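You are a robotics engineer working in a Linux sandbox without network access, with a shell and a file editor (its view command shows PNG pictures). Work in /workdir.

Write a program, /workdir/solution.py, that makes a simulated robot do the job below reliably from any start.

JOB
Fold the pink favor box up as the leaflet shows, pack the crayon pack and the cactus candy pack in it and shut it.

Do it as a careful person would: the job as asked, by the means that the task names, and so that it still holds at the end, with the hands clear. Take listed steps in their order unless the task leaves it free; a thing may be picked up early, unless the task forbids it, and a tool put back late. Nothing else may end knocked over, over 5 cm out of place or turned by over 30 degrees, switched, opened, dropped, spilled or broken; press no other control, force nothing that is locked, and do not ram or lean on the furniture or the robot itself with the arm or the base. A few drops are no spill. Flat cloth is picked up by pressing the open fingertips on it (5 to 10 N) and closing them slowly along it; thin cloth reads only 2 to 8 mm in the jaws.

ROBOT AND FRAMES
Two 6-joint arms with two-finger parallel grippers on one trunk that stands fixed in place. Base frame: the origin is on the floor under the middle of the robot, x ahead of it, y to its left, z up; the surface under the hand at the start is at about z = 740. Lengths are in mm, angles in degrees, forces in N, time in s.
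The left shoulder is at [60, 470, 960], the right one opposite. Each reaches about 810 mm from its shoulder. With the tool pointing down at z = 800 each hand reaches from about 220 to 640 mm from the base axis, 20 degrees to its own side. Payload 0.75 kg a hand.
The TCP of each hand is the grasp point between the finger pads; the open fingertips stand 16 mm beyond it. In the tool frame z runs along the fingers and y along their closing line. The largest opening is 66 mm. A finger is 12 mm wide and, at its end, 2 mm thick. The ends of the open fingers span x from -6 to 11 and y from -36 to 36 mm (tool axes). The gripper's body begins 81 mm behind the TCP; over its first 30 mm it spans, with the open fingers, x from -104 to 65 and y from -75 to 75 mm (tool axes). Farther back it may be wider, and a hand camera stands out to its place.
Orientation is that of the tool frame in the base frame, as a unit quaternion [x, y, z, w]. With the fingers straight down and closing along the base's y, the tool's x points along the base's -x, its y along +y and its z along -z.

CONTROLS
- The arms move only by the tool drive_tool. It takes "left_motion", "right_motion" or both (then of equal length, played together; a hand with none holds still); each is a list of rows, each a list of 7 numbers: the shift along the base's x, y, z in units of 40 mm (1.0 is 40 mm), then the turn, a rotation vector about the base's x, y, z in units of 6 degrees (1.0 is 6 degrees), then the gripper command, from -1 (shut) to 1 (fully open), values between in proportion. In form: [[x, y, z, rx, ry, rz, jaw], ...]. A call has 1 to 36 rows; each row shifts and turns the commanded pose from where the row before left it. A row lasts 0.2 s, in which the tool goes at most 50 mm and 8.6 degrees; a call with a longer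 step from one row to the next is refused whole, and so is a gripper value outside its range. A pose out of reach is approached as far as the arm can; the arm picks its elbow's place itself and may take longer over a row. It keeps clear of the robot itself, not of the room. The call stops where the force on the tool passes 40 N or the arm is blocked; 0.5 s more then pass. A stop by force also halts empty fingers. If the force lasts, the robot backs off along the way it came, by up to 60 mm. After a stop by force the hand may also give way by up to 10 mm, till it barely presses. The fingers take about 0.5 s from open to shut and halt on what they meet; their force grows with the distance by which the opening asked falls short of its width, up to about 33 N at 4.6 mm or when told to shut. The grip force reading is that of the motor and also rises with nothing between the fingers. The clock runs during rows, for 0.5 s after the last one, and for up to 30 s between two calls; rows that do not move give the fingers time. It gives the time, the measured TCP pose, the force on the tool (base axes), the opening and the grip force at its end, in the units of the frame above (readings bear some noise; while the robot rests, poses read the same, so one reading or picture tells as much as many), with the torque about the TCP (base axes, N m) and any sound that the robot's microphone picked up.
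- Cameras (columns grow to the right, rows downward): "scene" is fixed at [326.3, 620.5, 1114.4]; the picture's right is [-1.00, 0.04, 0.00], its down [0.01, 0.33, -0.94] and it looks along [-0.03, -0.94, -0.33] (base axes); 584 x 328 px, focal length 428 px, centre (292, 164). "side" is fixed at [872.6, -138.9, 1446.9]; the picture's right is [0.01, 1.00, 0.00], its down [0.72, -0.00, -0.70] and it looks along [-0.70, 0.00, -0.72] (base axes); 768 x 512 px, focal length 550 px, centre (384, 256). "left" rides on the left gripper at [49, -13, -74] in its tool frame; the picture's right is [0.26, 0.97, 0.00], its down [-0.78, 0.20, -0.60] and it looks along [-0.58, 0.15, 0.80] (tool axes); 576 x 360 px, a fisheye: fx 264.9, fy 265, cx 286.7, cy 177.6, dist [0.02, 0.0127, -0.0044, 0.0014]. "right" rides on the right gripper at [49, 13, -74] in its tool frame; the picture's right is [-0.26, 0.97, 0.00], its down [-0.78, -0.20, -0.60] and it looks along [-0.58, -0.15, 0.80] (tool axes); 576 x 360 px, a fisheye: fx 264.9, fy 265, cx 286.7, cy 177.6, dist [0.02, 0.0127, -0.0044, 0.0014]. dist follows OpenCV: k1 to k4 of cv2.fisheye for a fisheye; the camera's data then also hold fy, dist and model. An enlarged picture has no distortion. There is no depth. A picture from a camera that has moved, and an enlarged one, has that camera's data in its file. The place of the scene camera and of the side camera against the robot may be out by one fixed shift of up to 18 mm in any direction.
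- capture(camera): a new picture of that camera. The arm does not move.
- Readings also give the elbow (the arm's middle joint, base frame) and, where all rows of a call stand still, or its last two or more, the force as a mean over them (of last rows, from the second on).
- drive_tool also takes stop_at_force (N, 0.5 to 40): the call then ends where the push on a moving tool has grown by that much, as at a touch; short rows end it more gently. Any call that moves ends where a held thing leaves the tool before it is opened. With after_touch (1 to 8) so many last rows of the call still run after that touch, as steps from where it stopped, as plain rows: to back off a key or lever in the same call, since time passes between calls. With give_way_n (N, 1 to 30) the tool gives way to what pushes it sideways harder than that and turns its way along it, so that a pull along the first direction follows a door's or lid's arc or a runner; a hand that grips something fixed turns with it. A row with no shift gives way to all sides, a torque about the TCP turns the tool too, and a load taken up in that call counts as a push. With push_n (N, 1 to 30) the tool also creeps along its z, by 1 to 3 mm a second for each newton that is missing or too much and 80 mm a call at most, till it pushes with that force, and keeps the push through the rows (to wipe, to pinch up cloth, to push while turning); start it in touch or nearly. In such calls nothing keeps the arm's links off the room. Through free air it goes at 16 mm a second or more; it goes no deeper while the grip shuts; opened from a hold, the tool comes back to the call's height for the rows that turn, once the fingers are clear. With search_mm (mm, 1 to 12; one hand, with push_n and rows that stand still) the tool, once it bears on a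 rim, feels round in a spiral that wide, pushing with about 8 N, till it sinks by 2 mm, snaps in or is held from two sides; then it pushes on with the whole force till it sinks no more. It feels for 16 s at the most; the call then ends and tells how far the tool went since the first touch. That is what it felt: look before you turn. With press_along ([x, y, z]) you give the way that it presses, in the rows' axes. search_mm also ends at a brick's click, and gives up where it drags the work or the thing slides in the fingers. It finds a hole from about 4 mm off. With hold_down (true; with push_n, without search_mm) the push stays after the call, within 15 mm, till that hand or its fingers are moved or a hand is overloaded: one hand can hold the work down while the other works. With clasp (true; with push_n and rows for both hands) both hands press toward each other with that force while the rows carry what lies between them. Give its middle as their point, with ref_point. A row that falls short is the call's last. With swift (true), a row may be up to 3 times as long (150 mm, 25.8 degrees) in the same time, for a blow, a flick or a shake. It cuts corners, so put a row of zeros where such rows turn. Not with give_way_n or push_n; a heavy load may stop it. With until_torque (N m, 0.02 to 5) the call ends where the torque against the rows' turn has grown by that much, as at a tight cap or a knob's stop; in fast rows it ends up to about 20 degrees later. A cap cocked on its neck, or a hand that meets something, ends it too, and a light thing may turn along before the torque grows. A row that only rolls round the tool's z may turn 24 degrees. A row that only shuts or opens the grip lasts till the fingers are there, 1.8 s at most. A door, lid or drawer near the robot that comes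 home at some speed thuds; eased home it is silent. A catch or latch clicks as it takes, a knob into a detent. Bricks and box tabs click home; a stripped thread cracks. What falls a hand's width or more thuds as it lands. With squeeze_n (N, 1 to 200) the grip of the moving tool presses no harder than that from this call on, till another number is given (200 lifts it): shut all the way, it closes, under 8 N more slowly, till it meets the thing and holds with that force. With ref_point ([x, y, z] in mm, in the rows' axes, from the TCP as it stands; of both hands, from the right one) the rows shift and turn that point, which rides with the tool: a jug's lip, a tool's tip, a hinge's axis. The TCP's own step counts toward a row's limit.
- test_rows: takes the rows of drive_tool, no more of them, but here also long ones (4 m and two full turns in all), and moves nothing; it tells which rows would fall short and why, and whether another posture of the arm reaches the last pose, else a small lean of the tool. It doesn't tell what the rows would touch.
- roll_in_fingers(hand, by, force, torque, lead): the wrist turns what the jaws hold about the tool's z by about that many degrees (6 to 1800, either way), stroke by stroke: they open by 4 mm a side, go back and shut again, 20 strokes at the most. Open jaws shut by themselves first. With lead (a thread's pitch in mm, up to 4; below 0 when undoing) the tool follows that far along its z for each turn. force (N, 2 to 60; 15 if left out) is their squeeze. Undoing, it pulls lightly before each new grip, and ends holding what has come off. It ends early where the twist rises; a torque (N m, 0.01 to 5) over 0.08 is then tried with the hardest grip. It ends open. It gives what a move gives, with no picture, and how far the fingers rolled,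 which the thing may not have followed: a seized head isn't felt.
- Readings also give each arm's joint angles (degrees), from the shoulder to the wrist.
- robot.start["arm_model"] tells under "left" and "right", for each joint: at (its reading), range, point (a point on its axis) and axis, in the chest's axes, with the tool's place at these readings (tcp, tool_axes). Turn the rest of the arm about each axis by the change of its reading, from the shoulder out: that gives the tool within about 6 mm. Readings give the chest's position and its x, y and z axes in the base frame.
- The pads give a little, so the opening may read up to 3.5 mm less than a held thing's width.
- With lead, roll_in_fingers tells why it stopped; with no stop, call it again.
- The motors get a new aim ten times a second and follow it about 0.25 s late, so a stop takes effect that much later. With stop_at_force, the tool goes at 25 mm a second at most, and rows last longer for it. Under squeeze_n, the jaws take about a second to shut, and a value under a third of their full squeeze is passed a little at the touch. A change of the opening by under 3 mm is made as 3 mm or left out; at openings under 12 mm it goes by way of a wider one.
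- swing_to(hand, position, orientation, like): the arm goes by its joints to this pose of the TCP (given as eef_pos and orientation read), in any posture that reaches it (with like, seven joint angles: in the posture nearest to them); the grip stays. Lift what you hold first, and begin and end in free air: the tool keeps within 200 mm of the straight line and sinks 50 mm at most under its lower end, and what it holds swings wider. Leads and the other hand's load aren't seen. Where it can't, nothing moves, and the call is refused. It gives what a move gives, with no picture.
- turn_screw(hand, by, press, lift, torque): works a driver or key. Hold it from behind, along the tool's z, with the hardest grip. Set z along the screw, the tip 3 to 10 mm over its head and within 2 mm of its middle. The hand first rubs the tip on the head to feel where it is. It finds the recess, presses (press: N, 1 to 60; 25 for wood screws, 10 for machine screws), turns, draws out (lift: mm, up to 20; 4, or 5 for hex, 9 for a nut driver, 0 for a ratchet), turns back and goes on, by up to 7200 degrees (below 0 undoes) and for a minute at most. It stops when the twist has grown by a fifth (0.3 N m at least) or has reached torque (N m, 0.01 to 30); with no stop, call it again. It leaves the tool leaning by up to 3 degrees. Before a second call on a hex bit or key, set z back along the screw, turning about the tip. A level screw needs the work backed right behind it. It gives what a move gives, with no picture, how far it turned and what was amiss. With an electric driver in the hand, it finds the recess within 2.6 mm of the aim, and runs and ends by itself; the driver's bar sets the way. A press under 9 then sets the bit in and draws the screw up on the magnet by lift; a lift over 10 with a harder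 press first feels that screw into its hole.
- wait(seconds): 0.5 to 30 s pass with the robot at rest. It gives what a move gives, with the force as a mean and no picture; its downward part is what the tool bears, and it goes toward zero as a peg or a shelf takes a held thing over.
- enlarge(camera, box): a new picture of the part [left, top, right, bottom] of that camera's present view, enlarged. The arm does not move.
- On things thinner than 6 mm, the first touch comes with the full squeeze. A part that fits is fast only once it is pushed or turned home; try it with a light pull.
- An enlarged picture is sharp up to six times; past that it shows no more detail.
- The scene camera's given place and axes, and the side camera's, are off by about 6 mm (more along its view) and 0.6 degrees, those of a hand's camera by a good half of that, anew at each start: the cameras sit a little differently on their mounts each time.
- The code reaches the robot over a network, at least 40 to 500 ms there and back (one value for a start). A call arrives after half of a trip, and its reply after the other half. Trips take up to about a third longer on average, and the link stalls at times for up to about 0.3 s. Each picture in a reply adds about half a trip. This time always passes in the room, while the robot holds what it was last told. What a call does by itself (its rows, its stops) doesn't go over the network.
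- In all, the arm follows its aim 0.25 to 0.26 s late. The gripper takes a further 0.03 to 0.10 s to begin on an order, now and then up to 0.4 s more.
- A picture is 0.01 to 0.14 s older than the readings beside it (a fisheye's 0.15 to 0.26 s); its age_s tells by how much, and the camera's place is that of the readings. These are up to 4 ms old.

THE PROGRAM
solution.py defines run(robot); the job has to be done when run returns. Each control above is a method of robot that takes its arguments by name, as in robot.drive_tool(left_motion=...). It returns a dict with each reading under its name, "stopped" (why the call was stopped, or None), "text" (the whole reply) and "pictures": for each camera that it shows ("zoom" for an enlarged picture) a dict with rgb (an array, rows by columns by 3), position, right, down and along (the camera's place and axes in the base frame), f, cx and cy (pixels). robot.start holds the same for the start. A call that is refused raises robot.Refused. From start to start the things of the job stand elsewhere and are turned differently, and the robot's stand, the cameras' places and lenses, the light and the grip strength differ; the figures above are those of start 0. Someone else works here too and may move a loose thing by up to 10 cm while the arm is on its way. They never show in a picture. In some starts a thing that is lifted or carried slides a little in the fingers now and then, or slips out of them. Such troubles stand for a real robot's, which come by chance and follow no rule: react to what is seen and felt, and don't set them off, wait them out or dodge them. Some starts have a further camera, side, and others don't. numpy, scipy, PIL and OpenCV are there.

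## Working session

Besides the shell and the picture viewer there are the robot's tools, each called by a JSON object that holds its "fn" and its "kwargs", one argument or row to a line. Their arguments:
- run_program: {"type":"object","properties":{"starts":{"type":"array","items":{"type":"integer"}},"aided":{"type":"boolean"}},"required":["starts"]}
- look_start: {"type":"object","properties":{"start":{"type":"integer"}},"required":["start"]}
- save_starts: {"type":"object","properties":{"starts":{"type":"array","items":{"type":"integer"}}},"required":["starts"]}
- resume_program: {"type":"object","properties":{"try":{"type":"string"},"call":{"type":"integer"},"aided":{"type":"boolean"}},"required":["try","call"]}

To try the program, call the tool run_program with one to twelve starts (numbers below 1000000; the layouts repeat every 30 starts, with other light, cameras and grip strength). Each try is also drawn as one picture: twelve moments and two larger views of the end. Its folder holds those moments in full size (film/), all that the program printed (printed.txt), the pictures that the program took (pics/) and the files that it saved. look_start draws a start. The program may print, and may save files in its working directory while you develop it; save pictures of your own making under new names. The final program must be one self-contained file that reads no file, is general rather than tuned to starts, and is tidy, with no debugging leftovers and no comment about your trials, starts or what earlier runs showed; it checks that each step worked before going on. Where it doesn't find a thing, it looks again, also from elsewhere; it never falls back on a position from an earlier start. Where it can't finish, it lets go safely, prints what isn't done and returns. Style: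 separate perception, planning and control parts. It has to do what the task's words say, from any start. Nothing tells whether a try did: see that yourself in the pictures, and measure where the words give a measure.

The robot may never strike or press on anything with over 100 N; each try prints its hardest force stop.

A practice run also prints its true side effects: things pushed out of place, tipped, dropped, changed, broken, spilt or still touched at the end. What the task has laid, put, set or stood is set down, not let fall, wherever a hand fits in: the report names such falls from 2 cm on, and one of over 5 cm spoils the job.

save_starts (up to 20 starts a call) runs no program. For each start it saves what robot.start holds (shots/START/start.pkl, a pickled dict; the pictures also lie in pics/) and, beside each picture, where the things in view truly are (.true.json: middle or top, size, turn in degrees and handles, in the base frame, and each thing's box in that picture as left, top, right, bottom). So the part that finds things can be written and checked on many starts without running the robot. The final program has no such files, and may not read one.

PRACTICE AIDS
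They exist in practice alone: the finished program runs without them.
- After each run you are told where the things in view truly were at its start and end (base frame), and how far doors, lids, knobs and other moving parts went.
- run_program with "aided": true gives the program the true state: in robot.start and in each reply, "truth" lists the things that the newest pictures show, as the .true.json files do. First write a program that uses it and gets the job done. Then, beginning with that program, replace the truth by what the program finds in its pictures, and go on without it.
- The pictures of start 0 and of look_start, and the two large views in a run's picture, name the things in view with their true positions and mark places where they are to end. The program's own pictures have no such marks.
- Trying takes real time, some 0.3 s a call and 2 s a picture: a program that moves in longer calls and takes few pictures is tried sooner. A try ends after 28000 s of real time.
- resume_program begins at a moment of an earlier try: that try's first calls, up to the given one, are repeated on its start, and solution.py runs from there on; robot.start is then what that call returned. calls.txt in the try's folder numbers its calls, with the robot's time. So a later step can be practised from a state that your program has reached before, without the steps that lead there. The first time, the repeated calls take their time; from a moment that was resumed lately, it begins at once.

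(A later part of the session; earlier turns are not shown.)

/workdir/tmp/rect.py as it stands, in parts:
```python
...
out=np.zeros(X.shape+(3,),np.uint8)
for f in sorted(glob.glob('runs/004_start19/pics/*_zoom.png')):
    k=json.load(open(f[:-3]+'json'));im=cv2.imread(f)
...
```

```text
truly, parts that move: pink favor box left back ear turns from 90 (shut) to 0 (open) degrees: 0 at the start, 0 to 172 on the way, 89.5 at the end; pink favor box left lid wing turns from 90 (shut) to 0 (open) degrees: 0 at the start, 0 to 172 on the way, 103.3 at the end; pink favor box left outer wall turns from 90 (shut) to 0 (open) degrees: -0 at the start, -0 to 90.6 on the way, 89.5 at the end; pink favor box left wall top turns from 90 (shut) to 0 (open) degrees: 0 at the start, 0 to 98.6 on the way, 91.7 at the end; pink favor box left inner wall turns from 90 (shut) to 0 (open) degrees: 0 at the start, 0 to 110.3 on the way, 87.6 at the end; pink favor box back wall turns from 90 (shut) to 0 (open) degrees: -0 at the start, -0 to 95.2 on the way, 91.2 at the end; pink favor box lid turns from 90 (shut) to 0 (open) degrees: -0 at the start, -2.3 to 91.2 on the way, 91.2 at the end; pink favor box tuck flap turns from 90 (shut) to 0 (open) degrees: -0 at the start, -0 to 116.5 on the way, 88.3 at the end

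start 81: the program ran to its end; ended at 632 s after 384 calls; force stops 0; side effects: none; picture: runs/077_start81/film.png
truly, at the start (base frame, mm): pink favor box middle [290.0, 97.0, 741.0], turned -89.0 degrees; crayon pack middle [327.0, 374.0, 749.0], turned -52.0 degrees; pink favor box inside top [294.0, 97.0, 743.0], turned -89.0 degrees; cactus candy pack middle [318.0, -186.0, 750.0], turned 4.0 degrees; pink favor box right back ear middle [374.0, -12.0, 741.0], turned to 0.0 degrees (shut 90.0, open 0.0); pink favor box right wall top middle [292.0, -50.0, 741.0], turned to 0.0 degrees (shut 90.0, open 0.0); pink favor box right inner wall middle [293.0, -81.0, 741.0], turned to 0.0 degrees (shut 90.0, open 0.0); pink favor box right outer wall middle [292.0, -19.0, 741.0], turned to -0.0 degrees (shut 90.0, open 0.0); pink favor box left lid wing middle [455.0, 197.0, 741.0], turned to 0.0 degrees (shut 90.0, open 0.0); pink favor box left back ear middle [370.0, 208.0, 741.0], turned to 0.0 degrees (shut 90.0, open 0.0); pink favor box right lid wing middle [459.0, 3.0, 741.0], turned to 0.0 degrees (shut 90.0, open 0.0); pink favor box left inner wall middle [286.0, 274.0, 741.0], turned to 0.0 degrees (shut 90.0, open 0.0); pink favor box left wall top middle [287.0, 243.0, 741.0], turned to 0.0 degrees (shut 90.0, open 0.0); pink favor box right front ear middle [209.0, -15.0, 741.0], turned to -0.0 degrees (shut 90.0, open 0.0); pink favor box back wall middle [374.0, 98.0, 741.0], turned to -0.0 degrees (shut 90.0, open 0.0); pink favor box left outer wall middle [287.0, 213.0, 741.0], turned to -0.0 degrees (shut 90.0, open 0.0)
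truly, at the end (base frame, mm): pink favor box middle [381.0, -1.0, 741.0], turned -88.0 degrees; crayon pack middle [380.0, 32.0, 752.0], turned 1.0 degrees; cactus candy pack middle [383.0, -29.0, 753.0], turned 1.0 degrees; pink favor box right wall top middle [383.0, -86.0, 796.0], turned to 93.6 degrees (shut 90.0, open 0.0); pink favor box left wall top middle [379.0, 84.0, 796.0], turned to 92.0 degrees (shut 90.0, open 0.0); pink favor box right outer wall middle [383.0, -89.0, 769.0], turned to 89.5 degrees (shut 90.0, open 0.0); pink favor box left outer wall middle [378.0, 88.0, 769.0], turned to 89.5 degrees (shut 90.0, open 0.0); pink favor box right front ear middle [351.0, -87.0, 768.0], turned to 89.5 degrees (shut 90.0, open 0.0); pink favor box right inner wall middle [383.0, -82.0, 769.0], turned to 85.6 degrees (shut 90.0, open 0.0); pink favor box left inner wall middle [379.0, 80.0, 769.0], turned to 87.2 degrees (shut 90.0, open 0.0); pink favor box left front ear middle [347.0, 83.0, 768.0], turned to 89.5 degrees (shut 90.0, open 0.0); pink favor box right lid wing middle [383.0, -73.0, 775.0], turned to 103.3 degrees (shut 90.0, open 0.0); pink favor box left back ear middle [410.0, 85.0, 767.0], turned to 89.5 degrees (shut 90.0, open 0.0); pink favor box left lid wing middle [379.0, 71.0, 775.0], turned to 103.3 degrees (shut 90.0, open 0.0); pink favor box lid middle [381.0, -1.0, 794.0], turned to 91.2 degrees (shut 90.0, open 0.0); pink favor box tuck flap middle [327.0, -2.0, 768.0], turned to 88.4 degrees (shut 90.0, open 0.0)
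truly, parts that move: pink favor box right back ear turns from 90 (shut) to 0 (open) degrees: 0 at the start, 0 to 172 on the way, 89.5 at the end; pink favor box right wall top turns from 90 (shut) to 0 (open) degrees: 0 at the start, 0 to 98.3 on the way, 93.6 at the end; pink favor box right inner wall turns from 90 (shut) to 0 (open) degrees: 0 at the start, 0 to 111.2 on the way, 85.6 at the end; pink favor box right outer wall turns from 90 (shut) to 0 (open) degrees: -0 at the start, -0 to 90.8 on the way, 89.5 at the end; pink favor box left lid wing turns from 90 (shut) to 0 (open) degrees: 0 at the start, 0 to 172 on the way, 103.3 at the end; pink favor box left back ear turns from 90 (shut) to 0 (open) degrees: 0 at the start, 0 to 172 on the way, 89.5 at the end; pink favor box right lid wing turns from 90 (shut) to 0 (open) degrees: 0 at the start, 0 to 172 on the way, 103.3 at the end; pink favor box left inner wall turns from 90 (shut) to 0 (open) degrees: 0 at the start, 0 to 110.4 on the way, 87.2 at the end

start 82: the program ran to its end; ended at 588 s after 373 calls; force stops 0; side effects: none; picture: runs/077_start82/film.png
truly, at the start (base frame, mm): pink favor box middle [363.0, -16.0, 741.0], turned -85.0 degrees; crayon pack middle [312.0, 242.0, 749.0], turned -10.0 degrees; pink favor box inside top [367.0, -16.0, 743.0], turned -85.0 degrees; cactus candy pack middle [339.0, -511.0, 750.0], turned -4.0 degrees; pink favor box left outer wall middle [352.0, 99.0, 741.0], turned to -0.0 degrees (shut 90.0, open 0.0); pink favor box left wall top middle [349.0, 130.0, 741.0], turned to 0.0 degrees (shut 90.0, open 0.0); pink favor box left front ear middle [270.0, 85.0, 741.0], turned to -0.0 degrees (shut 90.0, open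 0.0); pink favor box left inner wall middle [346.0, 160.0, 741.0], turned to 0.0 degrees (shut 90.0, open 0.0); pink favor box left back ear middle [435.0, 100.0, 741.0], turned to 0.0 degrees (shut 90.0, open 0.0); pink favor box front wall middle [279.0, -24.0, 741.0], turned to 0.0 degrees (shut 90.0, open 0.0); pink favor box back wall middle [446.0, -9.0, 741.0], turned to -0.0 degrees (shut 90.0, open 0.0); pink favor box right inner wall middle [379.0, -193.0, 741.0], turned to 0.0 degrees (shut 90.0, open 0.0); pink favor box left lid wing middle [521.0, 96.0, 741.0], turned to 0.0 degrees (shut 90.0, open 0.0); pink favor box right wall top middle [376.0, -163.0, 741.0], turned to 0.0 degrees (shut 90.0, open 0.0); pink favor box lid middle [528.0, -1.0, 741.0], turned to -0.0 degrees (shut 90.0, open 0.0); pink favor box right outer wall middle [373.0, -132.0, 741.0], turned to -0.0 degrees (shut 90.0, open 0.0)
truly, at the end (base frame, mm): pink favor box middle [372.0, -6.0, 741.0], turned -88.0 degrees; crayon pack middle [373.0, 28.0, 752.0], turned 2.0 degrees; pink favor box inside top [376.0, -5.0, 743.0], turned -88.0 degrees; cactus candy pack middle [377.0, -36.0, 753.0], turned -178.0 degrees; pink favor box right wall top middle [376.0, -91.0, 796.0], turned to 92.7 degrees (shut 90.0, open 0.0); pink favor box left wall top middle [369.0, 80.0, 796.0], turned to 92.5 degrees (shut 90.0, open 0.0); pink favor box right outer wall middle [376.0, -94.0, 769.0], turned to 89.5 degrees (shut 90.0, open 0.0); pink favor box right front ear middle [343.0, -92.0, 768.0], turned to 89.5 degrees (shut 90.0, open 0.0); pink favor box right inner wall middle [375.0, -87.0, 769.0], turned to 86.6 degrees (shut 90.0, open 0.0); pink favor box left outer wall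 middle [369.0, 83.0, 769.0], turned to 89.5 degrees (shut 90.0, open 0.0); pink favor box right lid wing middle [375.0, -78.0, 775.0], turned to 103.3 degrees (shut 90.0, open 0.0); pink favor box right back ear middle [407.0, -90.0, 767.0], turned to 89.5 degrees (shut 90.0, open 0.0); pink favor box left inner wall middle [370.0, 76.0, 769.0], turned to 86.7 degrees (shut 90.0, open 0.0); pink favor box left front ear middle [337.0, 78.0, 768.0], turned to 89.5 degrees (shut 90.0, open 0.0); pink favor box left back ear middle [401.0, 81.0, 767.0], turned to 89.5 degrees (shut 90.0, open 0.0); pink favor box left lid wing middle [370.0, 67.0, 775.0], turned to 103.3 degrees (shut 90.0, open 0.0)
truly, parts that move: pink favor box left outer wall turns from 90 (shut) to 0 (open) degrees: -0 at the start, -0 to 90.6 on the way, 89.5 at the end; pink favor box left wall top turns from 90 (shut) to 0 (open) degrees: 0 at the start, 0 to 98.6 on the way, 92.5 at the end; pink favor box left front ear turns from 90 (shut) to 0 (open) degrees: -0 at the start, -20 to 172 on the way, 89.5 at the end; pink favor box left inner wall turns from 90 (shut) to 0 (open) degrees: 0 at the start, 0 to 104.7 on the way, 86.7 at the end; pink favor box left back ear turns from 90 (shut) to 0 (open) degrees: 0 at the start, 0 to 172 on the way, 89.5 at the end; pink favor box front wall turns from 90 (shut) to 0 (open) degrees: 0 at the start, 0 to 143.5 on the way, 89.2 at the end; pink favor box back wall turns from 90 (shut) to 0 (open) degrees: -0 at the start, -0 to 95.6 on the way, 91.2 at the end; pink favor box right inner wall turns from 90 (shut) to 0 (open) degrees: 0 at the start, 0 to 106 on the way, 86.6 at the end

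start 83: the program ran to its end; ended at 682 s after 389 calls; force stops 0; side effects: none; picture: runs/077_start83/film.png
truly, at the start (base frame, mm): pink favor box middle [336.0, 76.0, 741.0], turned -75.0 degrees; crayon pack middle [544.0, 397.0, 749.0], turned -135.0 degrees; pink favor box inside top [340.0, 77.0, 743.0], turned -75.0 degrees; cactus candy pack middle [347.0, -194.0, 750.0], turned -178.0 degrees; pink favor box right front ear middle [285.0, -52.0, 741.0], turned to -0.0 degrees (shut 90.0, open 0.0); pink favor box right outer wall middle [366.0, -36.0, 741.0], turned to -0.0 degrees (shut 90.0, open 0.0); pink favor box right wall top middle [374.0, -66.0, 741.0], turned to 0.0 degrees (shut 90.0, open 0.0); pink favor box right inner wall middle [382.0, -95.0, 741.0], turned to 0.0 degrees (shut 90.0, open 0.0); pink favor box front wall middle [255.0, 54.0, 741.0], turned to 0.0 degrees (shut 90.0, open 0.0); pink favor box right back ear middle [445.0, -9.0, 741.0], turned to 0.0 degrees (shut 90.0, open 0.0); pink favor box back wall middle [417.0, 98.0, 741.0], turned to -0.0 degrees (shut 90.0, open 0.0); pink favor box left back ear middle [387.0, 203.0, 741.0], turned to 0.0 degrees (shut 90.0, open 0.0); pink favor box left front ear middle [228.0, 160.0, 741.0], turned to -0.0 degrees (shut 90.0, open 0.0); pink favor box left inner wall middle [290.0, 247.0, 741.0], turned to 0.0 degrees (shut 90.0, open 0.0); pink favor box left wall top middle [298.0, 217.0, 741.0], turned to 0.0 degrees (shut 90.0, open 0.0); pink favor box left lid wing middle [473.0, 213.0, 741.0], turned to 0.0 degrees (shut 90.0, open 0.0)
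truly, at the end (base frame, mm): pink favor box middle [381.0, -3.0, 741.0], turned -88.0 degrees; crayon pack middle [385.0, 30.0, 752.0], turned -178.0 degrees; pink favor box inside top [385.0, -3.0, 743.0], turned -88.0 degrees; cactus candy pack middle [383.0, -36.0, 753.0], turned -179.0 degrees; pink favor box right wall top middle [384.0, -89.0, 796.0], turned to 93.5 degrees (shut 90.0, open 0.0); pink favor box left wall top middle [378.0, 82.0, 797.0], turned to 87.7 degrees (shut 90.0, open 0.0); pink favor box right outer wall middle [384.0, -92.0, 769.0], turned to 89.5 degrees (shut 90.0, open 0.0); pink favor box left outer wall middle [378.0, 85.0, 769.0], turned to 89.5 degrees (shut 90.0, open 0.0); pink favor box right inner wall middle [384.0, -85.0, 769.0], turned to 85.7 degrees (shut 90.0, open 0.0); pink favor box left inner wall middle [378.0, 78.0, 770.0], turned to 91.6 degrees (shut 90.0, open 0.0); pink favor box left front ear middle [346.0, 81.0, 768.0], turned to 89.5 degrees (shut 90.0, open 0.0); pink favor box left back ear middle [409.0, 83.0, 767.0], turned to 89.5 degrees (shut 90.0, open 0.0); pink favor box right lid wing middle [384.0, -76.0, 775.0], turned to 103.3 degrees (shut 90.0, open 0.0); pink favor box left lid wing middle [379.0, 69.0, 775.0], turned to 103.3 degrees (shut 90.0, open 0.0); pink favor box right back ear middle [415.0, -87.0, 767.0], turned to 89.5 degrees (shut 90.0, open 0.0); pink favor box lid middle [381.0, -3.0, 794.0], turned to 91.3 degrees (shut 90.0, open 0.0)
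truly, parts that move: pink favor box right front ear turns from 90 (shut) to 0 (open) degrees: -0 at the start, -54.6 to 172 on the way, 89.5 at the end; pink favor box right outer wall turns from 90 (shut) to 0 (open) degrees: -0 at the start, -0 to 90.8 on the way, 89.5 at the end; pink favor box right wall top turns from 90 (shut) to 0 (open) degrees: 0 at the start, 0 to 98.5 on the way, 93.5 at the end; pink favor box right inner wall turns from 90 (shut) to 0 (open) degrees: 0 at the start, 0 to 111.3 on the way, 85.7 at the end; pink favor box front wall turns from 90 (shut) to 0 (open) degrees: 0 at the start, 0 to 153.7 on the way, 89.3 at the end; pink favor box right back ear turns from 90 (shut) to 0 (open) degrees: 0 at the start, 0 to 172 on the way, 89.5 at the end; pink favor box back wall turns from 90 (shut) to 0 (open) degrees: -0 at the start, -0 to 92.5 on the way, 91.2 at the end; pink favor box left back ear turns from 90 (shut) to 0 (open) degrees: 0 at the start, 0 to 172 on the way, 89.5 at the end

start 84: the program ran to its end; ended at 645 s after 415 calls; force stops 1, the hardest at 40 N; side effects: none; picture: runs/077_start84/film.png
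truly, at the start (base frame, mm): pink favor box middle [339.0, -63.0, 741.0], turned -66.0 degrees; crayon pack middle [383.0, 140.0, 749.0], turned 19.0 degrees; pink favor box inside top [343.0, -61.0, 743.0], turned -66.0 degrees; cactus candy pack middle [452.0, -317.0, 750.0], turned 180.0 degrees; pink favor box right inner wall middle [411.0, -225.0, 741.0], turned to 0.0 degrees (shut 90.0, open 0.0); pink favor box right wall top middle [399.0, -197.0, 741.0], turned to 0.0 degrees (shut 90.0, open 0.0); pink favor box right outer wall middle [386.0, -169.0, 741.0], turned to -0.0 degrees (shut 90.0, open 0.0); pink favor box right back ear middle [459.0, -130.0, 741.0], turned to 0.0 degrees (shut 90.0, open 0.0); pink favor box right front ear middle [308.0, -197.0, 741.0], turned to -0.0 degrees (shut 90.0, open 0.0); pink favor box left outer wall middle [293.0, 43.0, 741.0], turned to -0.0 degrees (shut 90.0, open 0.0); pink favor box left wall top middle [280.0, 71.0, 741.0], turned to 0.0 degrees (shut 90.0, open 0.0); pink favor box left inner wall middle [268.0, 99.0, 741.0], turned to 0.0 degrees (shut 90.0, open 0.0); favor box leaflet middle [721.0, -155.0, 873.0], turned -95.0 degrees; pink favor box left back ear middle [371.0, 71.0, 741.0], turned to 0.0 degrees (shut 90.0, open 0.0); pink favor box left front ear middle [219.0, 4.0, 741.0], turned to -0.0 degrees (shut 90.0, open 0.0); pink favor box right lid wing middle [532.0, -84.0, 741.0], turned to 0.0 degrees (shut 90.0, open 0.0)
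truly, at the end (base frame, mm): pink favor box middle [384.0, -6.0, 741.0], turned -86.0 degrees; crayon pack middle [380.0, 30.0, 752.0], turned 4.0 degrees; pink favor box inside top [388.0, -5.0, 743.0], turned -86.0 degrees; cactus candy pack middle [389.0, -32.0, 753.0], turned -175.0 degrees; pink favor box right wall top middle [390.0, -91.0, 796.0], turned to 93.0 degrees (shut 90.0, open 0.0); pink favor box left wall top middle [379.0, 80.0, 796.0], turned to 91.2 degrees (shut 90.0, open 0.0); pink favor box right outer wall middle [390.0, -94.0, 769.0], turned to 89.5 degrees (shut 90.0, open 0.0); pink favor box right front ear middle [358.0, -92.0, 768.0], turned to 89.5 degrees (shut 90.0, open 0.0); pink favor box left outer wall middle [379.0, 83.0, 769.0], turned to 89.5 degrees (shut 90.0, open 0.0); pink favor box right inner wall middle [389.0, -87.0, 769.0], turned to 86.2 degrees (shut 90.0, open 0.0); pink favor box right lid wing middle [389.0, -78.0, 775.0], turned to 103.3 degrees (shut 90.0, open 0.0); pink favor box left inner wall middle [379.0, 76.0, 769.0], turned to 88.1 degrees (shut 90.0, open 0.0); pink favor box left back ear middle [410.0, 81.0, 767.0], turned to 89.5 degrees (shut 90.0, open 0.0); pink favor box left front ear middle [347.0, 77.0, 768.0], turned to 89.5 degrees (shut 90.0, open 0.0); pink favor box right back ear middle [421.0, -89.0, 767.0], turned to 89.5 degrees (shut 90.0, open 0.0); pink favor box left lid wing middle [380.0, 67.0, 775.0], turned to 103.3 degrees (shut 90.0, open 0.0)
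truly, parts that move: pink favor box right inner wall turns from 90 (shut) to 0 (open) degrees: 0 at the start, 0 to 110.2 on the way, 86.2 at the end; pink favor box right wall top turns from 90 (shut) to 0 (open) degrees: 0 at the start, 0 to 98.1 on the way, 93 at the end; pink favor box right outer wall turns from 90 (shut) to 0 (open) degrees: -0 at the start, -0 to 90.7 on the way, 89.5 at the end; pink favor box right back ear turns from 90 (shut) to 0 (open) degrees: 0 at the start, 0 to 172 on the way, 89.5 at the end; pink favor box right front ear turns from 90 (shut) to 0 (open) degrees: -0 at the start, -14.6 to 172 on the way, 89.5 at the end; pink favor box left outer wall turns from 90 (shut) to 0 (open) degrees: -0 at the start, -0 to 90.5 on the way, 89.5 at the end; pink favor box left wall top turns from 90 (shut) to 0 (open) degrees: 0 at the start, 0 to 98.3 on the way, 91.2 at the end; pink favor box left inner wall turns from 90 (shut) to 0 (open) degrees: 0 at the start, 0 to 110.9 on the way, 88.1 at the end

start 85: the program ran to its end; ended at 691 s after 406 calls; force stops 0; side effects: none; picture: runs/077_start85/film.png
truly, at the start (base frame, mm): pink favor box middle [362.0, -108.0, 741.0], turned -120.0 degrees; crayon pack middle [373.0, 194.0, 749.0], turned -150.0 degrees; pink favor box inside top [366.0, -110.0, 743.0], turned -120.0 degrees; cactus candy pack middle [315.0, -571.0, 750.0], turned -165.0 degrees; pink favor box front wall middle [290.0, -65.0, 741.0], turned to 0.0 degrees (shut 90.0, open 0.0); pink favor box left front ear middle [346.0, 29.0, 741.0], turned to -0.0 degrees (shut 90.0, open 0.0); pink favor box left outer wall middle [421.0, -8.0, 741.0], turned to -0.0 degrees (shut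 90.0, open 0.0); pink favor box right lid wing middle [458.0, -276.0, 741.0], turned to 0.0 degrees (shut 90.0, open 0.0); pink favor box left wall top middle [437.0, 19.0, 741.0], turned to 0.0 degrees (shut 90.0, open 0.0); pink favor box right front ear middle [235.0, -160.0, 741.0], turned to -0.0 degrees (shut 90.0, open 0.0); pink favor box right back ear middle [378.0, -244.0, 741.0], turned to 0.0 degrees (shut 90.0, open 0.0); pink favor box left inner wall middle [452.0, 45.0, 741.0], turned to 0.0 degrees (shut 90.0, open 0.0); pink favor box right outer wall middle [304.0, -208.0, 741.0], turned to -0.0 degrees (shut 90.0, open 0.0); pink favor box left back ear middle [489.0, -55.0, 741.0], turned to 0.0 degrees (shut 90.0, open 0.0); pink favor box back wall middle [435.0, -150.0, 741.0], turned to -0.0 degrees (shut 90.0, open 0.0); pink favor box right inner wall middle [273.0, -260.0, 741.0], turned to 0.0 degrees (shut 90.0, open 0.0)
truly, at the end (base frame, mm): pink favor box middle [377.0, 2.0, 741.0], turned -87.0 degrees; crayon pack middle [373.0, 33.0, 752.0], turned -177.0 degrees; pink favor box inside top [381.0, 2.0, 743.0], turned -87.0 degrees; cactus candy pack middle [378.0, -28.0, 753.0], turned 3.0 degrees; pink favor box right wall top middle [381.0, -83.0, 796.0], turned to 93.6 degrees (shut 90.0, open 0.0); pink favor box left wall top middle [372.0, 87.0, 796.0], turned to 91.7 degrees (shut 90.0, open 0.0); pink favor box right outer wall middle [381.0, -87.0, 769.0], turned to 89.5 degrees (shut 90.0, open 0.0); pink favor box left outer wall middle [372.0, 90.0, 769.0], turned to 89.5 degrees (shut 90.0, open 0.0); pink favor box right inner wall middle [381.0, -79.0, 769.0], turned to 85.6 degrees (shut 90.0, open 0.0);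 pink favor box left inner wall middle [372.0, 83.0, 769.0], turned to 87.6 degrees (shut 90.0, open 0.0); pink favor box left front ear middle [340.0, 85.0, 768.0], turned to 89.5 degrees (shut 90.0, open 0.0); pink favor box right lid wing middle [380.0, -70.0, 775.0], turned to 103.3 degrees (shut 90.0, open 0.0); pink favor box left back ear middle [403.0, 88.0, 767.0], turned to 89.5 degrees (shut 90.0, open 0.0); pink favor box right back ear middle [412.0, -82.0, 767.0], turned to 89.5 degrees (shut 90.0, open 0.0); pink favor box left lid wing middle [373.0, 74.0, 775.0], turned to 103.3 degrees (shut 90.0, open 0.0); pink favor box lid middle [377.0, 2.0, 794.0], turned to 91.2 degrees (shut 90.0, open 0.0)
truly, parts that move: pink favor box front wall turns from 90 (shut) to 0 (open) degrees: 0 at the start, 0 to 140.6 on the way, 89.2 at the end; pink favor box left front ear turns from 90 (shut) to 0 (open) degrees: -0 at the start, -12.1 to 172 on the way, 89.5 at the end; pink favor box left outer wall turns from 90 (shut) to 0 (open) degrees: -0 at the start, -0 to 90.6 on the way, 89.5 at the end; pink favor box right lid wing turns from 90 (shut) to 0 (open) degrees: 0 at the start, 0 to 172 on the way, 103.3 at the end; pink favor box left wall top turns from 90 (shut) to 0 (open) degrees: 0 at the start, 0 to 98 on the way, 91.7 at the end; pink favor box right front ear turns from 90 (shut) to 0 (open) degrees: -0 at the start, -12.1 to 172 on the way, 89.5 at the end; pink favor box right back ear turns from 90 (shut) to 0 (open) degrees: 0 at the start, 0 to 172 on the way, 89.5 at the end; pink favor box left inner wall turns from 90 (shut) to 0 (open) degrees: 0 at the start, 0 to 110 on the way, 87.6 at the end

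start 86: the program ran to its end; ended at 613 s after 381 calls; force stops 0; side effects: none; picture: runs/077_start86/film.png
truly, at the start (base frame, mm): pink favor box middle [263.0, 7.0, 741.0], turned -83.0 degrees; crayon pack middle [360.0, 363.0, 749.0], turned -177.0 degrees; pink favor box inside top [267.0, 7.0, 743.0], turned -83.0 degrees; cactus candy pack middle [477.0, -244.0, 750.0], turned 74.0 degrees; pink favor box right back ear middle [358.0, -92.0, 741.0], turned to 0.0 degrees (shut 90.0, open 0.0); pink favor box right outer wall middle [277.0, -109.0, 741.0], turned to -0.0 degrees (shut 90.0, open 0.0); pink favor box right wall top middle [281.0, -139.0, 741.0], turned to 0.0 degrees (shut 90.0, open 0.0); pink favor box right inner wall middle [284.0, -169.0, 741.0], turned to 0.0 degrees (shut 90.0, open 0.0); pink favor box right lid wing middle [441.0, -70.0, 741.0], turned to 0.0 degrees (shut 90.0, open 0.0); pink favor box back wall middle [347.0, 17.0, 741.0], turned to -0.0 degrees (shut 90.0, open 0.0); pink favor box left back ear middle [332.0, 125.0, 741.0], turned to 0.0 degrees (shut 90.0, open 0.0); pink favor box left lid wing middle [418.0, 123.0, 741.0], turned to 0.0 degrees (shut 90.0, open 0.0); pink favor box right front ear middle [194.0, -112.0, 741.0], turned to -0.0 degrees (shut 90.0, open 0.0); pink favor box lid middle [428.0, 26.0, 741.0], turned to -0.0 degrees (shut 90.0, open 0.0); pink favor box left inner wall middle [242.0, 183.0, 741.0], turned to 0.0 degrees (shut 90.0, open 0.0); pink favor box left wall top middle [246.0, 152.0, 741.0], turned to 0.0 degrees (shut 90.0, open 0.0)
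truly, at the end (base frame, mm): pink favor box middle [373.0, -9.0, 741.0], turned -90.0 degrees; crayon pack middle [377.0, 23.0, 752.0], turned 180.0 degrees; pink favor box inside top [377.0, -9.0, 743.0], turned -90.0 degrees; cactus candy pack middle [377.0, -39.0, 753.0], turned 1.0 degrees; pink favor box right wall top middle [374.0, -94.0, 796.0], turned to 93.6 degrees (shut 90.0, open 0.0); pink favor box left wall top middle [373.0, 76.0, 796.0], turned to 92.2 degrees (shut 90.0, open 0.0); pink favor box right outer wall middle [374.0, -98.0, 769.0], turned to 89.5 degrees (shut 90.0, open 0.0); pink favor box right front ear middle [342.0, -95.0, 768.0], turned to 89.5 degrees (shut 90.0, open 0.0); pink favor box right inner wall middle [374.0, -91.0, 769.0], turned to 85.7 degrees (shut 90.0, open 0.0); pink favor box left outer wall middle [373.0, 79.0, 769.0], turned to 89.5 degrees (shut 90.0, open 0.0); pink favor box right lid wing middle [374.0, -82.0, 775.0], turned to 103.3 degrees (shut 90.0, open 0.0); pink favor box right back ear middle [405.0, -94.0, 767.0], turned to 89.5 degrees (shut 90.0, open 0.0); pink favor box left front ear middle [341.0, 76.0, 768.0], turned to 89.5 degrees (shut 90.0, open 0.0); pink favor box left inner wall middle [373.0, 72.0, 769.0], turned to 87.0 degrees (shut 90.0, open 0.0); pink favor box left lid wing middle [373.0, 63.0, 775.0], turned to 103.3 degrees (shut 90.0, open 0.0); pink favor box left back ear middle [404.0, 76.0, 767.0], turned to 89.5 degrees (shut 90.0, open 0.0)
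truly, parts that move: pink favor box right back ear turns from 90 (shut) to 0 (open) degrees: 0 at the start, 0 to 172 on the way, 89.5 at the end; pink favor box right outer wall turns from 90 (shut) to 0 (open) degrees: -0 at the start, -0 to 90.9 on the way, 89.5 at the end; pink favor box right wall top turns from 90 (shut) to 0 (open) degrees: 0 at the start, 0 to 98.7 on the way, 93.6 at the end; pink favor box right inner wall turns from 90 (shut) to 0 (open) degrees: 0 at the start, 0 to 110.1 on the way, 85.7 at the end; pink favor box right lid wing turns from 90 (shut) to 0 (open) degrees: 0 at the start, 0 to 172 on the way, 103.3 at the end; pink favor box back wall turns from 90 (shut) to 0 (open) degrees: -0 at the start, -0 to 92.5 on the way, 91.2 at the end; pink favor box left back ear turns from 90 (shut) to 0 (open) degrees: 0 at the start, 0 to 172 on the way, 89.5 at the end; pink favor box left lid wing turns from 90 (shut) to 0 (open) degrees: 0 at the start, 0 to 172 on the way, 103.3 at the end

start 87: the program ran to its end; ended at 720 s after 382 calls; force stops 0; side effects: none; picture: runs/077_start87/film.png
truly, at the start (base frame, mm): pink favor box middle [317.0, -51.0, 741.0], turned -120.0 degrees; crayon pack middle [446.0, 158.0, 749.0], turned 172.0 degrees; pink favor box inside top [320.0, -53.0, 743.0], turned -120.0 degrees; cactus candy pack middle [337.0, -358.0, 750.0], turned 59.0 degrees; pink favor box left front ear middle [300.0, 86.0, 741.0], turned to -0.0 degrees (shut 90.0, open 0.0); pink favor box front wall middle [244.0, -9.0, 741.0], turned to 0.0 degrees (shut 90.0, open 0.0); pink favor box left outer wall middle [375.0, 50.0, 741.0], turned to -0.0 degrees (shut 90.0, open 0.0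); pink favor box left wall top middle [390.0, 76.0, 741.0], turned to 0.0 degrees (shut 90.0, open 0.0); pink favor box right back ear middle [333.0, -187.0, 741.0], turned to 0.0 degrees (shut 90.0, open 0.0); pink favor box right lid wing middle [413.0, -219.0, 741.0], turned to 0.0 degrees (shut 90.0, open 0.0); pink favor box left inner wall middle [405.0, 103.0, 741.0], turned to 0.0 degrees (shut 90.0, open 0.0); pink favor box right wall top middle [243.0, -178.0, 741.0], turned to 0.0 degrees (shut 90.0, open 0.0); pink favor box right outer wall middle [259.0, -151.0, 741.0], turned to -0.0 degrees (shut 90.0, open 0.0); pink favor box right inner wall middle [228.0, -204.0, 741.0], turned to 0.0 degrees (shut 90.0, open 0.0); pink favor box left back ear middle [443.0, 3.0, 741.0], turned to 0.0 degrees (shut 90.0, open 0.0); pink favor box back wall middle [390.0, -93.0, 741.0], turned to -0.0 degrees (shut 90.0, open 0.0)
truly, at the end (base frame, mm): pink favor box middle [375.0, 0.0, 741.0], turned -90.0 degrees; crayon pack middle [378.0, 34.0, 752.0], turned -180.0 degrees; pink favor box inside top [379.0, 0.0, 743.0], turned -90.0 degrees; cactus candy pack middle [376.0, -27.0, 753.0], turned 0.0 degrees; pink favor box right wall top middle [376.0, -86.0, 796.0], turned to 93.7 degrees (shut 90.0, open 0.0); pink favor box left wall top middle [375.0, 85.0, 796.0], turned to 92.0 degrees (shut 90.0, open 0.0); pink favor box right outer wall middle [376.0, -89.0, 769.0], turned to 89.5 degrees (shut 90.0, open 0.0); pink favor box left outer wall middle [375.0, 88.0, 769.0], turned to 89.5 degrees (shut 90.0, open 0.0); pink favor box right front ear middle [344.0, -86.0, 768.0], turned to 89.5 degrees (shut 90.0, open 0.0); pink favor box right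 inner wall middle [376.0, -82.0, 769.0], turned to 85.6 degrees (shut 90.0, open 0.0); pink favor box right lid wing middle [376.0, -73.0, 775.0], turned to 103.3 degrees (shut 90.0, open 0.0); pink favor box right back ear middle [407.0, -85.0, 767.0], turned to 89.5 degrees (shut 90.0, open 0.0); pink favor box left front ear middle [343.0, 85.0, 768.0], turned to 89.5 degrees (shut 90.0, open 0.0); pink favor box left inner wall middle [375.0, 81.0, 769.0], turned to 87.3 degrees (shut 90.0, open 0.0); pink favor box left back ear middle [406.0, 85.0, 767.0], turned to 89.5 degrees (shut 90.0, open 0.0); pink favor box left lid wing middle [375.0, 72.0, 775.0], turned to 103.3 degrees (shut 90.0, open 0.0)
truly, parts that move: pink favor box left front ear turns from 90 (shut) to 0 (open) degrees: -0 at the start, -39.9 to 172 on the way, 89.5 at the end; pink favor box front wall turns from 90 (shut) to 0 (open) degrees: 0 at the start, 0 to 149.7 on the way, 89.2 at the end; pink favor box left outer wall turns from 90 (shut) to 0 (open) degrees: -0 at the start, -0 to 90.5 on the way, 89.5 at the end; pink favor box left wall top turns from 90 (shut) to 0 (open) degrees: 0 at the start, 0 to 98.2 on the way, 92 at the end; pink favor box right back ear turns from 90 (shut) to 0 (open) degrees: 0 at the start, 0 to 172 on the way, 89.5 at the end; pink favor box right lid wing turns from 90 (shut) to 0 (open) degrees: 0 at the start, 0 to 172 on the way, 103.3 at the end; pink favor box left inner wall turns from 90 (shut) to 0 (open) degrees: 0 at the start, 0 to 108 on the way, 87.3 at the end; pink favor box right wall top turns from 90 (shut) to 0 (open) degrees: 0 at the start, 0 to 98.6 on the way, 93.7 at the end

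start 88: the program ran to its end; ended at 686 s after 414 calls; force stops 0; side effects: none; picture: runs/077_start88/film.png
truly, at the start (base frame, mm): pink favor box middle [382.0, 2.0, 741.0], turned -117.0 degrees; crayon pack middle [587.0, 220.0, 749.0], turned -23.0 degrees; pink favor box inside top [385.0, 0.0, 743.0], turned -117.0 degrees; cactus candy pack middle [356.0, -297.0, 750.0], turned 163.0 degrees; pink favor box right wall top middle [315.0, -129.0, 741.0], turned to 0.0 degrees (shut 90.0, open 0.0); pink favor box right outer wall middle [329.0, -101.0, 741.0], turned to -0.0 degrees (shut 90.0, open 0.0); pink favor box right inner wall middle [301.0, -156.0, 741.0], turned to 0.0 degrees (shut 90.0, open 0.0); pink favor box right back ear middle [405.0, -133.0, 741.0], turned to 0.0 degrees (shut 90.0, open 0.0); pink favor box right front ear middle [258.0, -58.0, 741.0], turned to -0.0 degrees (shut 90.0, open 0.0); pink favor box right lid wing middle [487.0, -161.0, 741.0], turned to 0.0 degrees (shut 90.0, open 0.0); pink favor box back wall middle [457.0, -36.0, 741.0], turned to -0.0 degrees (shut 90.0, open 0.0); pink favor box front wall middle [307.0, 40.0, 741.0], turned to 0.0 degrees (shut 90.0, open 0.0); pink favor box left front ear middle [358.0, 137.0, 741.0], turned to -0.0 degrees (shut 90.0, open 0.0); pink favor box lid middle [530.0, -74.0, 741.0], turned to -0.0 degrees (shut 90.0, open 0.0); pink favor box left outer wall middle [435.0, 105.0, 741.0], turned to -0.0 degrees (shut 90.0, open 0.0); pink favor box left wall top middle [449.0, 133.0, 741.0], turned to 0.0 degrees (shut 90.0, open 0.0)
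truly, at the end (base frame, mm): pink favor box middle [374.0, -5.0, 741.0], turned -89.0 degrees; crayon pack middle [374.0, 28.0, 752.0], turned 1.0 degrees; pink favor box inside top [378.0, -5.0, 743.0], turned -89.0 degrees; cactus candy pack middle [379.0, -34.0, 753.0], turned -179.0 degrees; pink favor box right wall top middle [376.0, -90.0, 796.0], turned to 93.5 degrees (shut 90.0, open 0.0); pink favor box left wall top middle [372.0, 80.0, 796.0], turned to 91.8 degrees (shut 90.0, open 0.0); pink favor box right outer wall middle [376.0, -93.0, 769.0], turned to 89.5 degrees (shut 90.0, open 0.0); pink favor box left outer wall middle [372.0, 84.0, 769.0], turned to 89.5 degrees (shut 90.0, open 0.0); pink favor box right front ear middle [344.0, -90.0, 768.0], turned to 89.5 degrees (shut 90.0, open 0.0); pink favor box right inner wall middle [376.0, -86.0, 769.0], turned to 85.7 degrees (shut 90.0, open 0.0); pink favor box right lid wing middle [376.0, -77.0, 775.0], turned to 103.3 degrees (shut 90.0, open 0.0); pink favor box left inner wall middle [372.0, 77.0, 769.0], turned to 87.4 degrees (shut 90.0, open 0.0); pink favor box left front ear middle [340.0, 80.0, 768.0], turned to 89.5 degrees (shut 90.0, open 0.0); pink favor box right back ear middle [407.0, -89.0, 767.0], turned to 89.5 degrees (shut 90.0, open 0.0); pink favor box left back ear middle [403.0, 81.0, 767.0], turned to 89.5 degrees (shut 90.0, open 0.0); pink favor box left lid wing middle [373.0, 68.0, 775.0], turned to 103.3 degrees (shut 90.0, open 0.0)
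truly, parts that move: pink favor box right wall top turns from 90 (shut) to 0 (open) degrees: 0 at the start, 0 to 98.6 on the way, 93.5 at the end; pink favor box right outer wall turns from 90 (shut) to 0 (open) degrees: -0 at the start, -0 to 90.8 on the way, 89.5 at the end; pink favor box right inner wall turns from 90 (shut) to 0 (open) degrees: 0 at the start, 0 to 107.6 on the way, 85.7 at the end; pink favor box right back ear turns from 90 (shut) to 0 (open) degrees: 0 at the start, 0 to 172 on the way, 89.5 at the end; pink favor box right front ear turns from 90 (shut) to 0 (open) degrees: -0 at the start, -38.3 to 172 on the way, 89.5 at the end; pink favor box right lid wing turns from 90 (shut) to 0 (open) degrees: 0 at the start, 0 to 172 on the way, 103.3 at the end; pink favor box back wall turns from 90 (shut) to 0 (open) degrees: -0 at the start, -0 to 92.9 on the way, 91.2 at the end; pink favor box front wall turns from 90 (shut) to 0 (open) degrees: 0 at the start, 0 to 149.3 on the way, 89.2 at the end

start 89: the program ran to its end; ended at 743 s after 407 calls; force stops 0; side effects: none; picture: runs/077_start89/film.png
truly, at the start (base frame, mm): pink favor box middle [391.0, -27.0, 741.0], turned -57.0 degrees; crayon pack middle [551.0, 326.0, 749.0], turned 90.0 degrees; pink favor box inside top [394.0, -25.0, 743.0], turned -57.0 degrees; cactus candy pack middle [339.0, -284.0, 750.0], turned 113.0 degrees; pink favor box right front ear middle [381.0, -164.0, 741.0], turned to -0.0 degrees (shut 90.0, open 0.0); pink favor box right outer wall middle [454.0, -124.0, 741.0], turned to -0.0 degrees (shut 90.0, open 0.0); pink favor box right wall top middle [471.0, -150.0, 741.0], turned to 0.0 degrees (shut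 90.0, open 0.0); pink favor box right inner wall middle [487.0, -176.0, 741.0], turned to 0.0 degrees (shut 90.0, open 0.0); pink favor box front wall middle [320.0, -73.0, 741.0], turned to 0.0 degrees (shut 90.0, open 0.0); pink favor box right back ear middle [520.0, -74.0, 741.0], turned to 0.0 degrees (shut 90.0, open 0.0); pink favor box back wall middle [461.0, 19.0, 741.0], turned to -0.0 degrees (shut 90.0, open 0.0); pink favor box left inner wall middle [294.0, 121.0, 741.0], turned to 0.0 degrees (shut 90.0, open 0.0); pink favor box left wall top middle [310.0, 96.0, 741.0], turned to 0.0 degrees (shut 90.0, open 0.0); pink favor box left outer wall middle [327.0, 70.0, 741.0], turned to -0.0 degrees (shut 90.0, open 0.0); pink favor box left front ear middle [261.0, 20.0, 741.0], turned to -0.0 degrees (shut 90.0, open 0.0); pink favor box left back ear middle [400.0, 110.0, 741.0], turned to 0.0 degrees (shut 90.0, open 0.0)
truly, at the end (base frame, mm): pink favor box middle [381.0, 1.0, 741.0], turned -88.0 degrees; crayon pack middle [384.0, 34.0, 752.0], turned 2.0 degrees; pink favor box inside top [385.0, 1.0, 743.0], turned -88.0 degrees; cactus candy pack middle [382.0, -29.0, 753.0], turned -178.0 degrees; pink favor box right wall top middle [384.0, -84.0, 796.0], turned to 93.6 degrees (shut 90.0, open 0.0); pink favor box left wall top middle [379.0, 86.0, 797.0], turned to 86.9 degrees (shut 90.0, open 0.0); pink favor box right outer wall middle [384.0, -88.0, 769.0], turned to 89.5 degrees (shut 90.0, open 0.0); pink favor box right front ear middle [352.0, -85.0, 768.0], turned to 89.5 degrees (shut 90.0, open 0.0); pink favor box left outer wall middle [379.0, 89.0, 769.0], turned to 89.5 degrees (shut 90.0, open 0.0); pink favor box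 right inner wall middle [384.0, -81.0, 769.0], turned to 85.6 degrees (shut 90.0, open 0.0); pink favor box right lid wing middle [383.0, -72.0, 775.0], turned to 103.3 degrees (shut 90.0, open 0.0); pink favor box left inner wall middle [379.0, 82.0, 770.0], turned to 92.4 degrees (shut 90.0, open 0.0); pink favor box left front ear middle [347.0, 85.0, 768.0], turned to 89.5 degrees (shut 90.0, open 0.0); pink favor box right back ear middle [415.0, -83.0, 767.0], turned to 89.6 degrees (shut 90.0, open 0.0); pink favor box left back ear middle [410.0, 87.0, 767.0], turned to 89.5 degrees (shut 90.0, open 0.0); pink favor box left lid wing middle [379.0, 73.0, 775.0], turned to 103.3 degrees (shut 90.0, open 0.0)
truly, parts that move: pink favor box right front ear turns from 90 (shut) to 0 (open) degrees: -0 at the start, -58.1 to 172 on the way, 89.5 at the end; pink favor box right outer wall turns from 90 (shut) to 0 (open) degrees: -0 at the start, -0 to 90.8 on the way, 89.5 at the end; pink favor box right wall top turns from 90 (shut) to 0 (open) degrees: 0 at the start, 0 to 98.1 on the way, 93.6 at the end; pink favor box right inner wall turns from 90 (shut) to 0 (open) degrees: 0 at the start, 0 to 110.2 on the way, 85.6 at the end; pink favor box front wall turns from 90 (shut) to 0 (open) degrees: 0 at the start, 0 to 154.7 on the way, 89.3 at the end; pink favor box right back ear turns from 90 (shut) to 0 (open) degrees: 0 at the start, 0 to 172 on the way, 89.6 at the end; pink favor box back wall turns from 90 (shut) to 0 (open) degrees: -0 at the start, -0 to 97 on the way, 91.2 at the end; pink favor box left inner wall turns from 90 (shut) to 0 (open) degrees: 0 at the start, 0 to 110.6 on the way, 92.4 at the end
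```

```bash
cd /workdir; wc -c runs/077_*/printed.txt | tail -14; cat > tmp/mont.py <<'EOF'
import glob,sys,cv2,numpy as np
for run in sys.argv[1:]:
    T=[]
    for d in sorted(glob.glob(f'/workdir/runs/{run}_*')):
        f=sorted(glob.glob(d+'/pics/*_zoom.png'),key=lambda s:int(s.split('/')[-1].split('_')[0]))[-1]
        im=cv2.imread(f);h,w=im.shape[:2];im=cv2.resize(im[h//5:h-h//8,w//6:w-w//6],(400,290))
        cv2.putText(im,d.split('start')[1],(5,25),0,.9,(0,255,255),2);T.append(im)
    while len(T)%4: T.append(np.zeros_like(T[0]))
    cv2.imwrite(f'/workdir/tmp/end{run}.png',np.vstack([np.hstack(T[i:i+4]) for i in range(0,len(T),4)]))
EOF
python3 tmp/mont.py 077 074; grep -n -i -E "stop|force" runs/077_start84/calls.txt | cut -c1-220 | head; head -5 runs/077_start84/calls.txt | cut -c1-200; grep -l -i "held thing" runs/077_*/calls.txt
```

```text
0 runs/077_start79/printed.txt
0 runs/077_start80/printed.txt
0 runs/077_start81/printed.txt
0 runs/077_start82/printed.txt
0 runs/077_start83/printed.txt
0 runs/077_start84/printed.txt
0 runs/077_start85/printed.txt
0 runs/077_start86/printed.txt
0 runs/077_start87/printed.txt
0 runs/077_start88/printed.txt
0 runs/077_start89/printed.txt
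0 runs/077_start93/printed.txt
0 total
1 0.1 s capture
2 0.3 s capture
3 4.4 s drive_tool
4 4.5 s capture
5 4.7 s capture
```

View /workdir/tmp/end077.png

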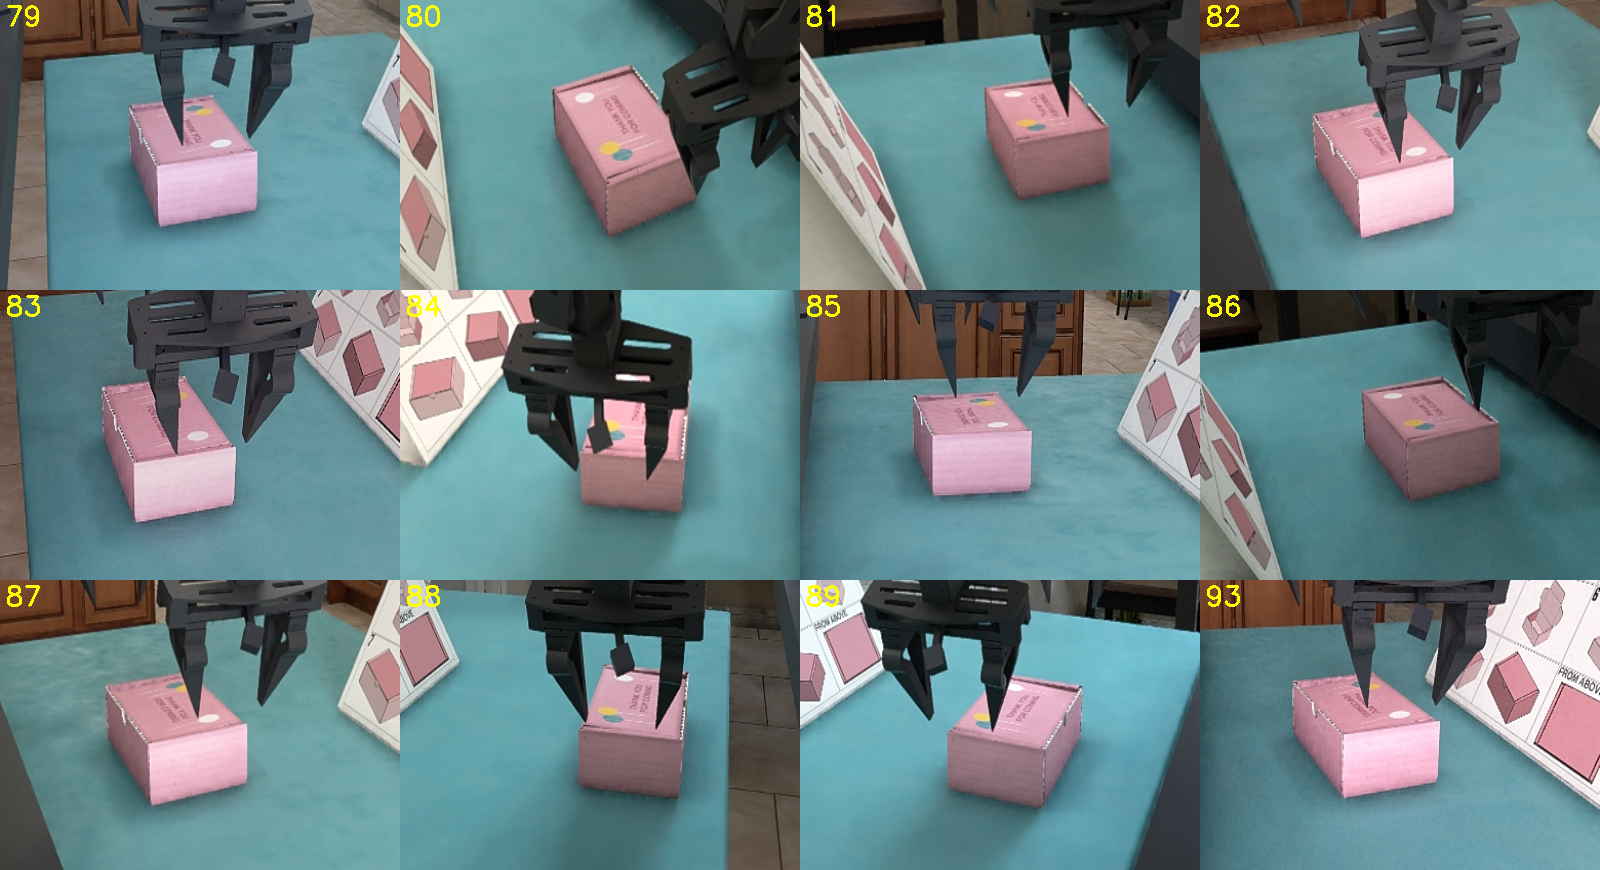

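View /workdir/tmp/end074.png

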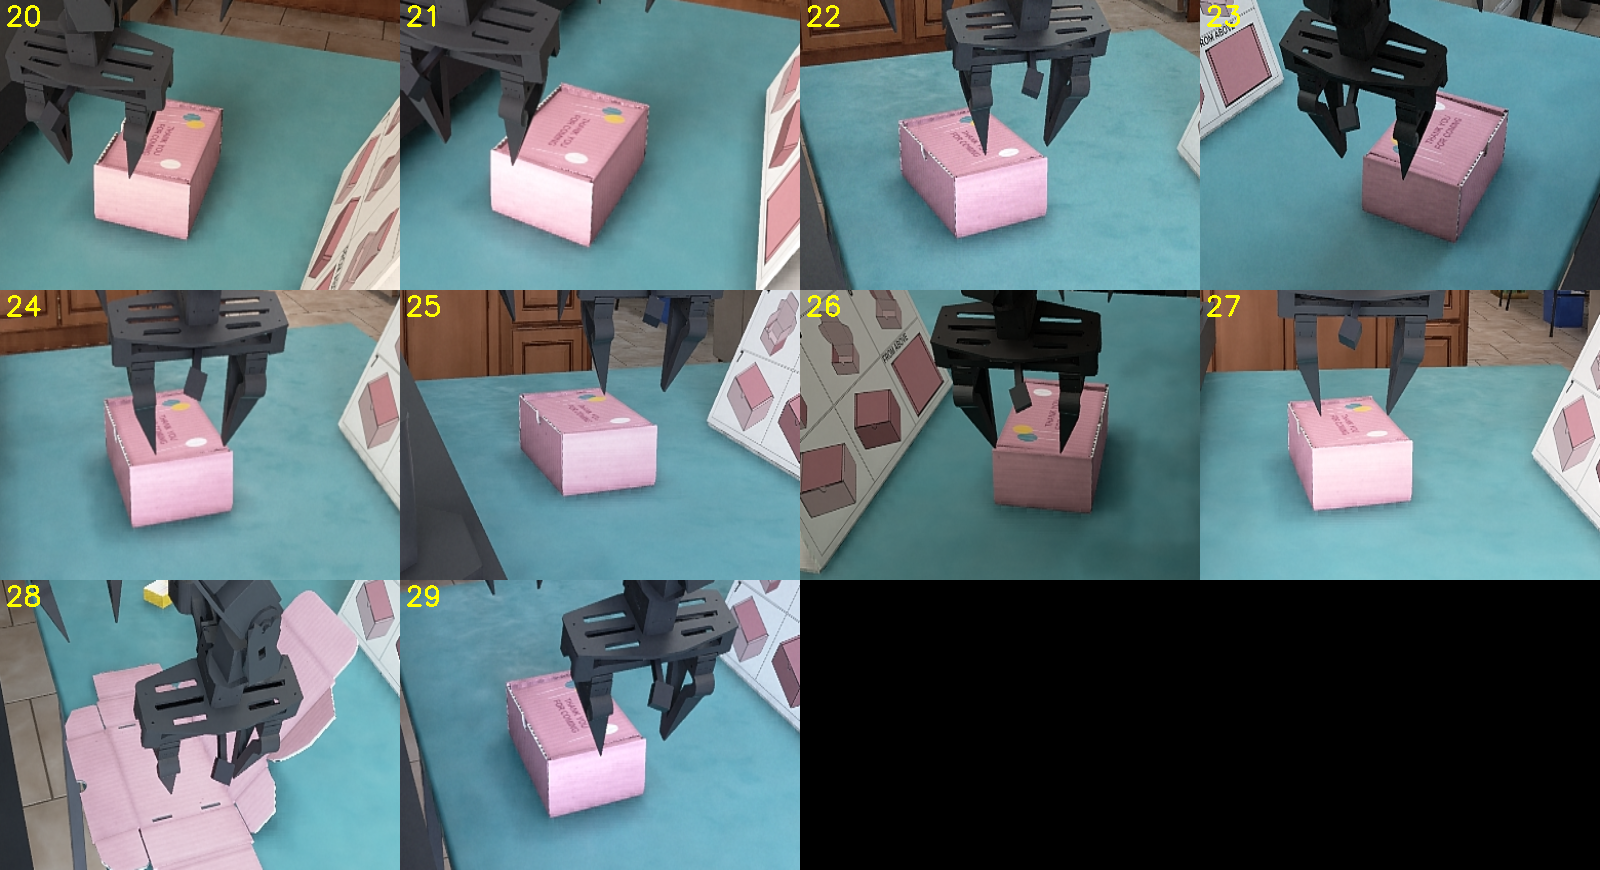

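```bash
cd /workdir && cmp solution.py tmp/solution077.py && echo "final build in place"
```

```text
final build in place
```

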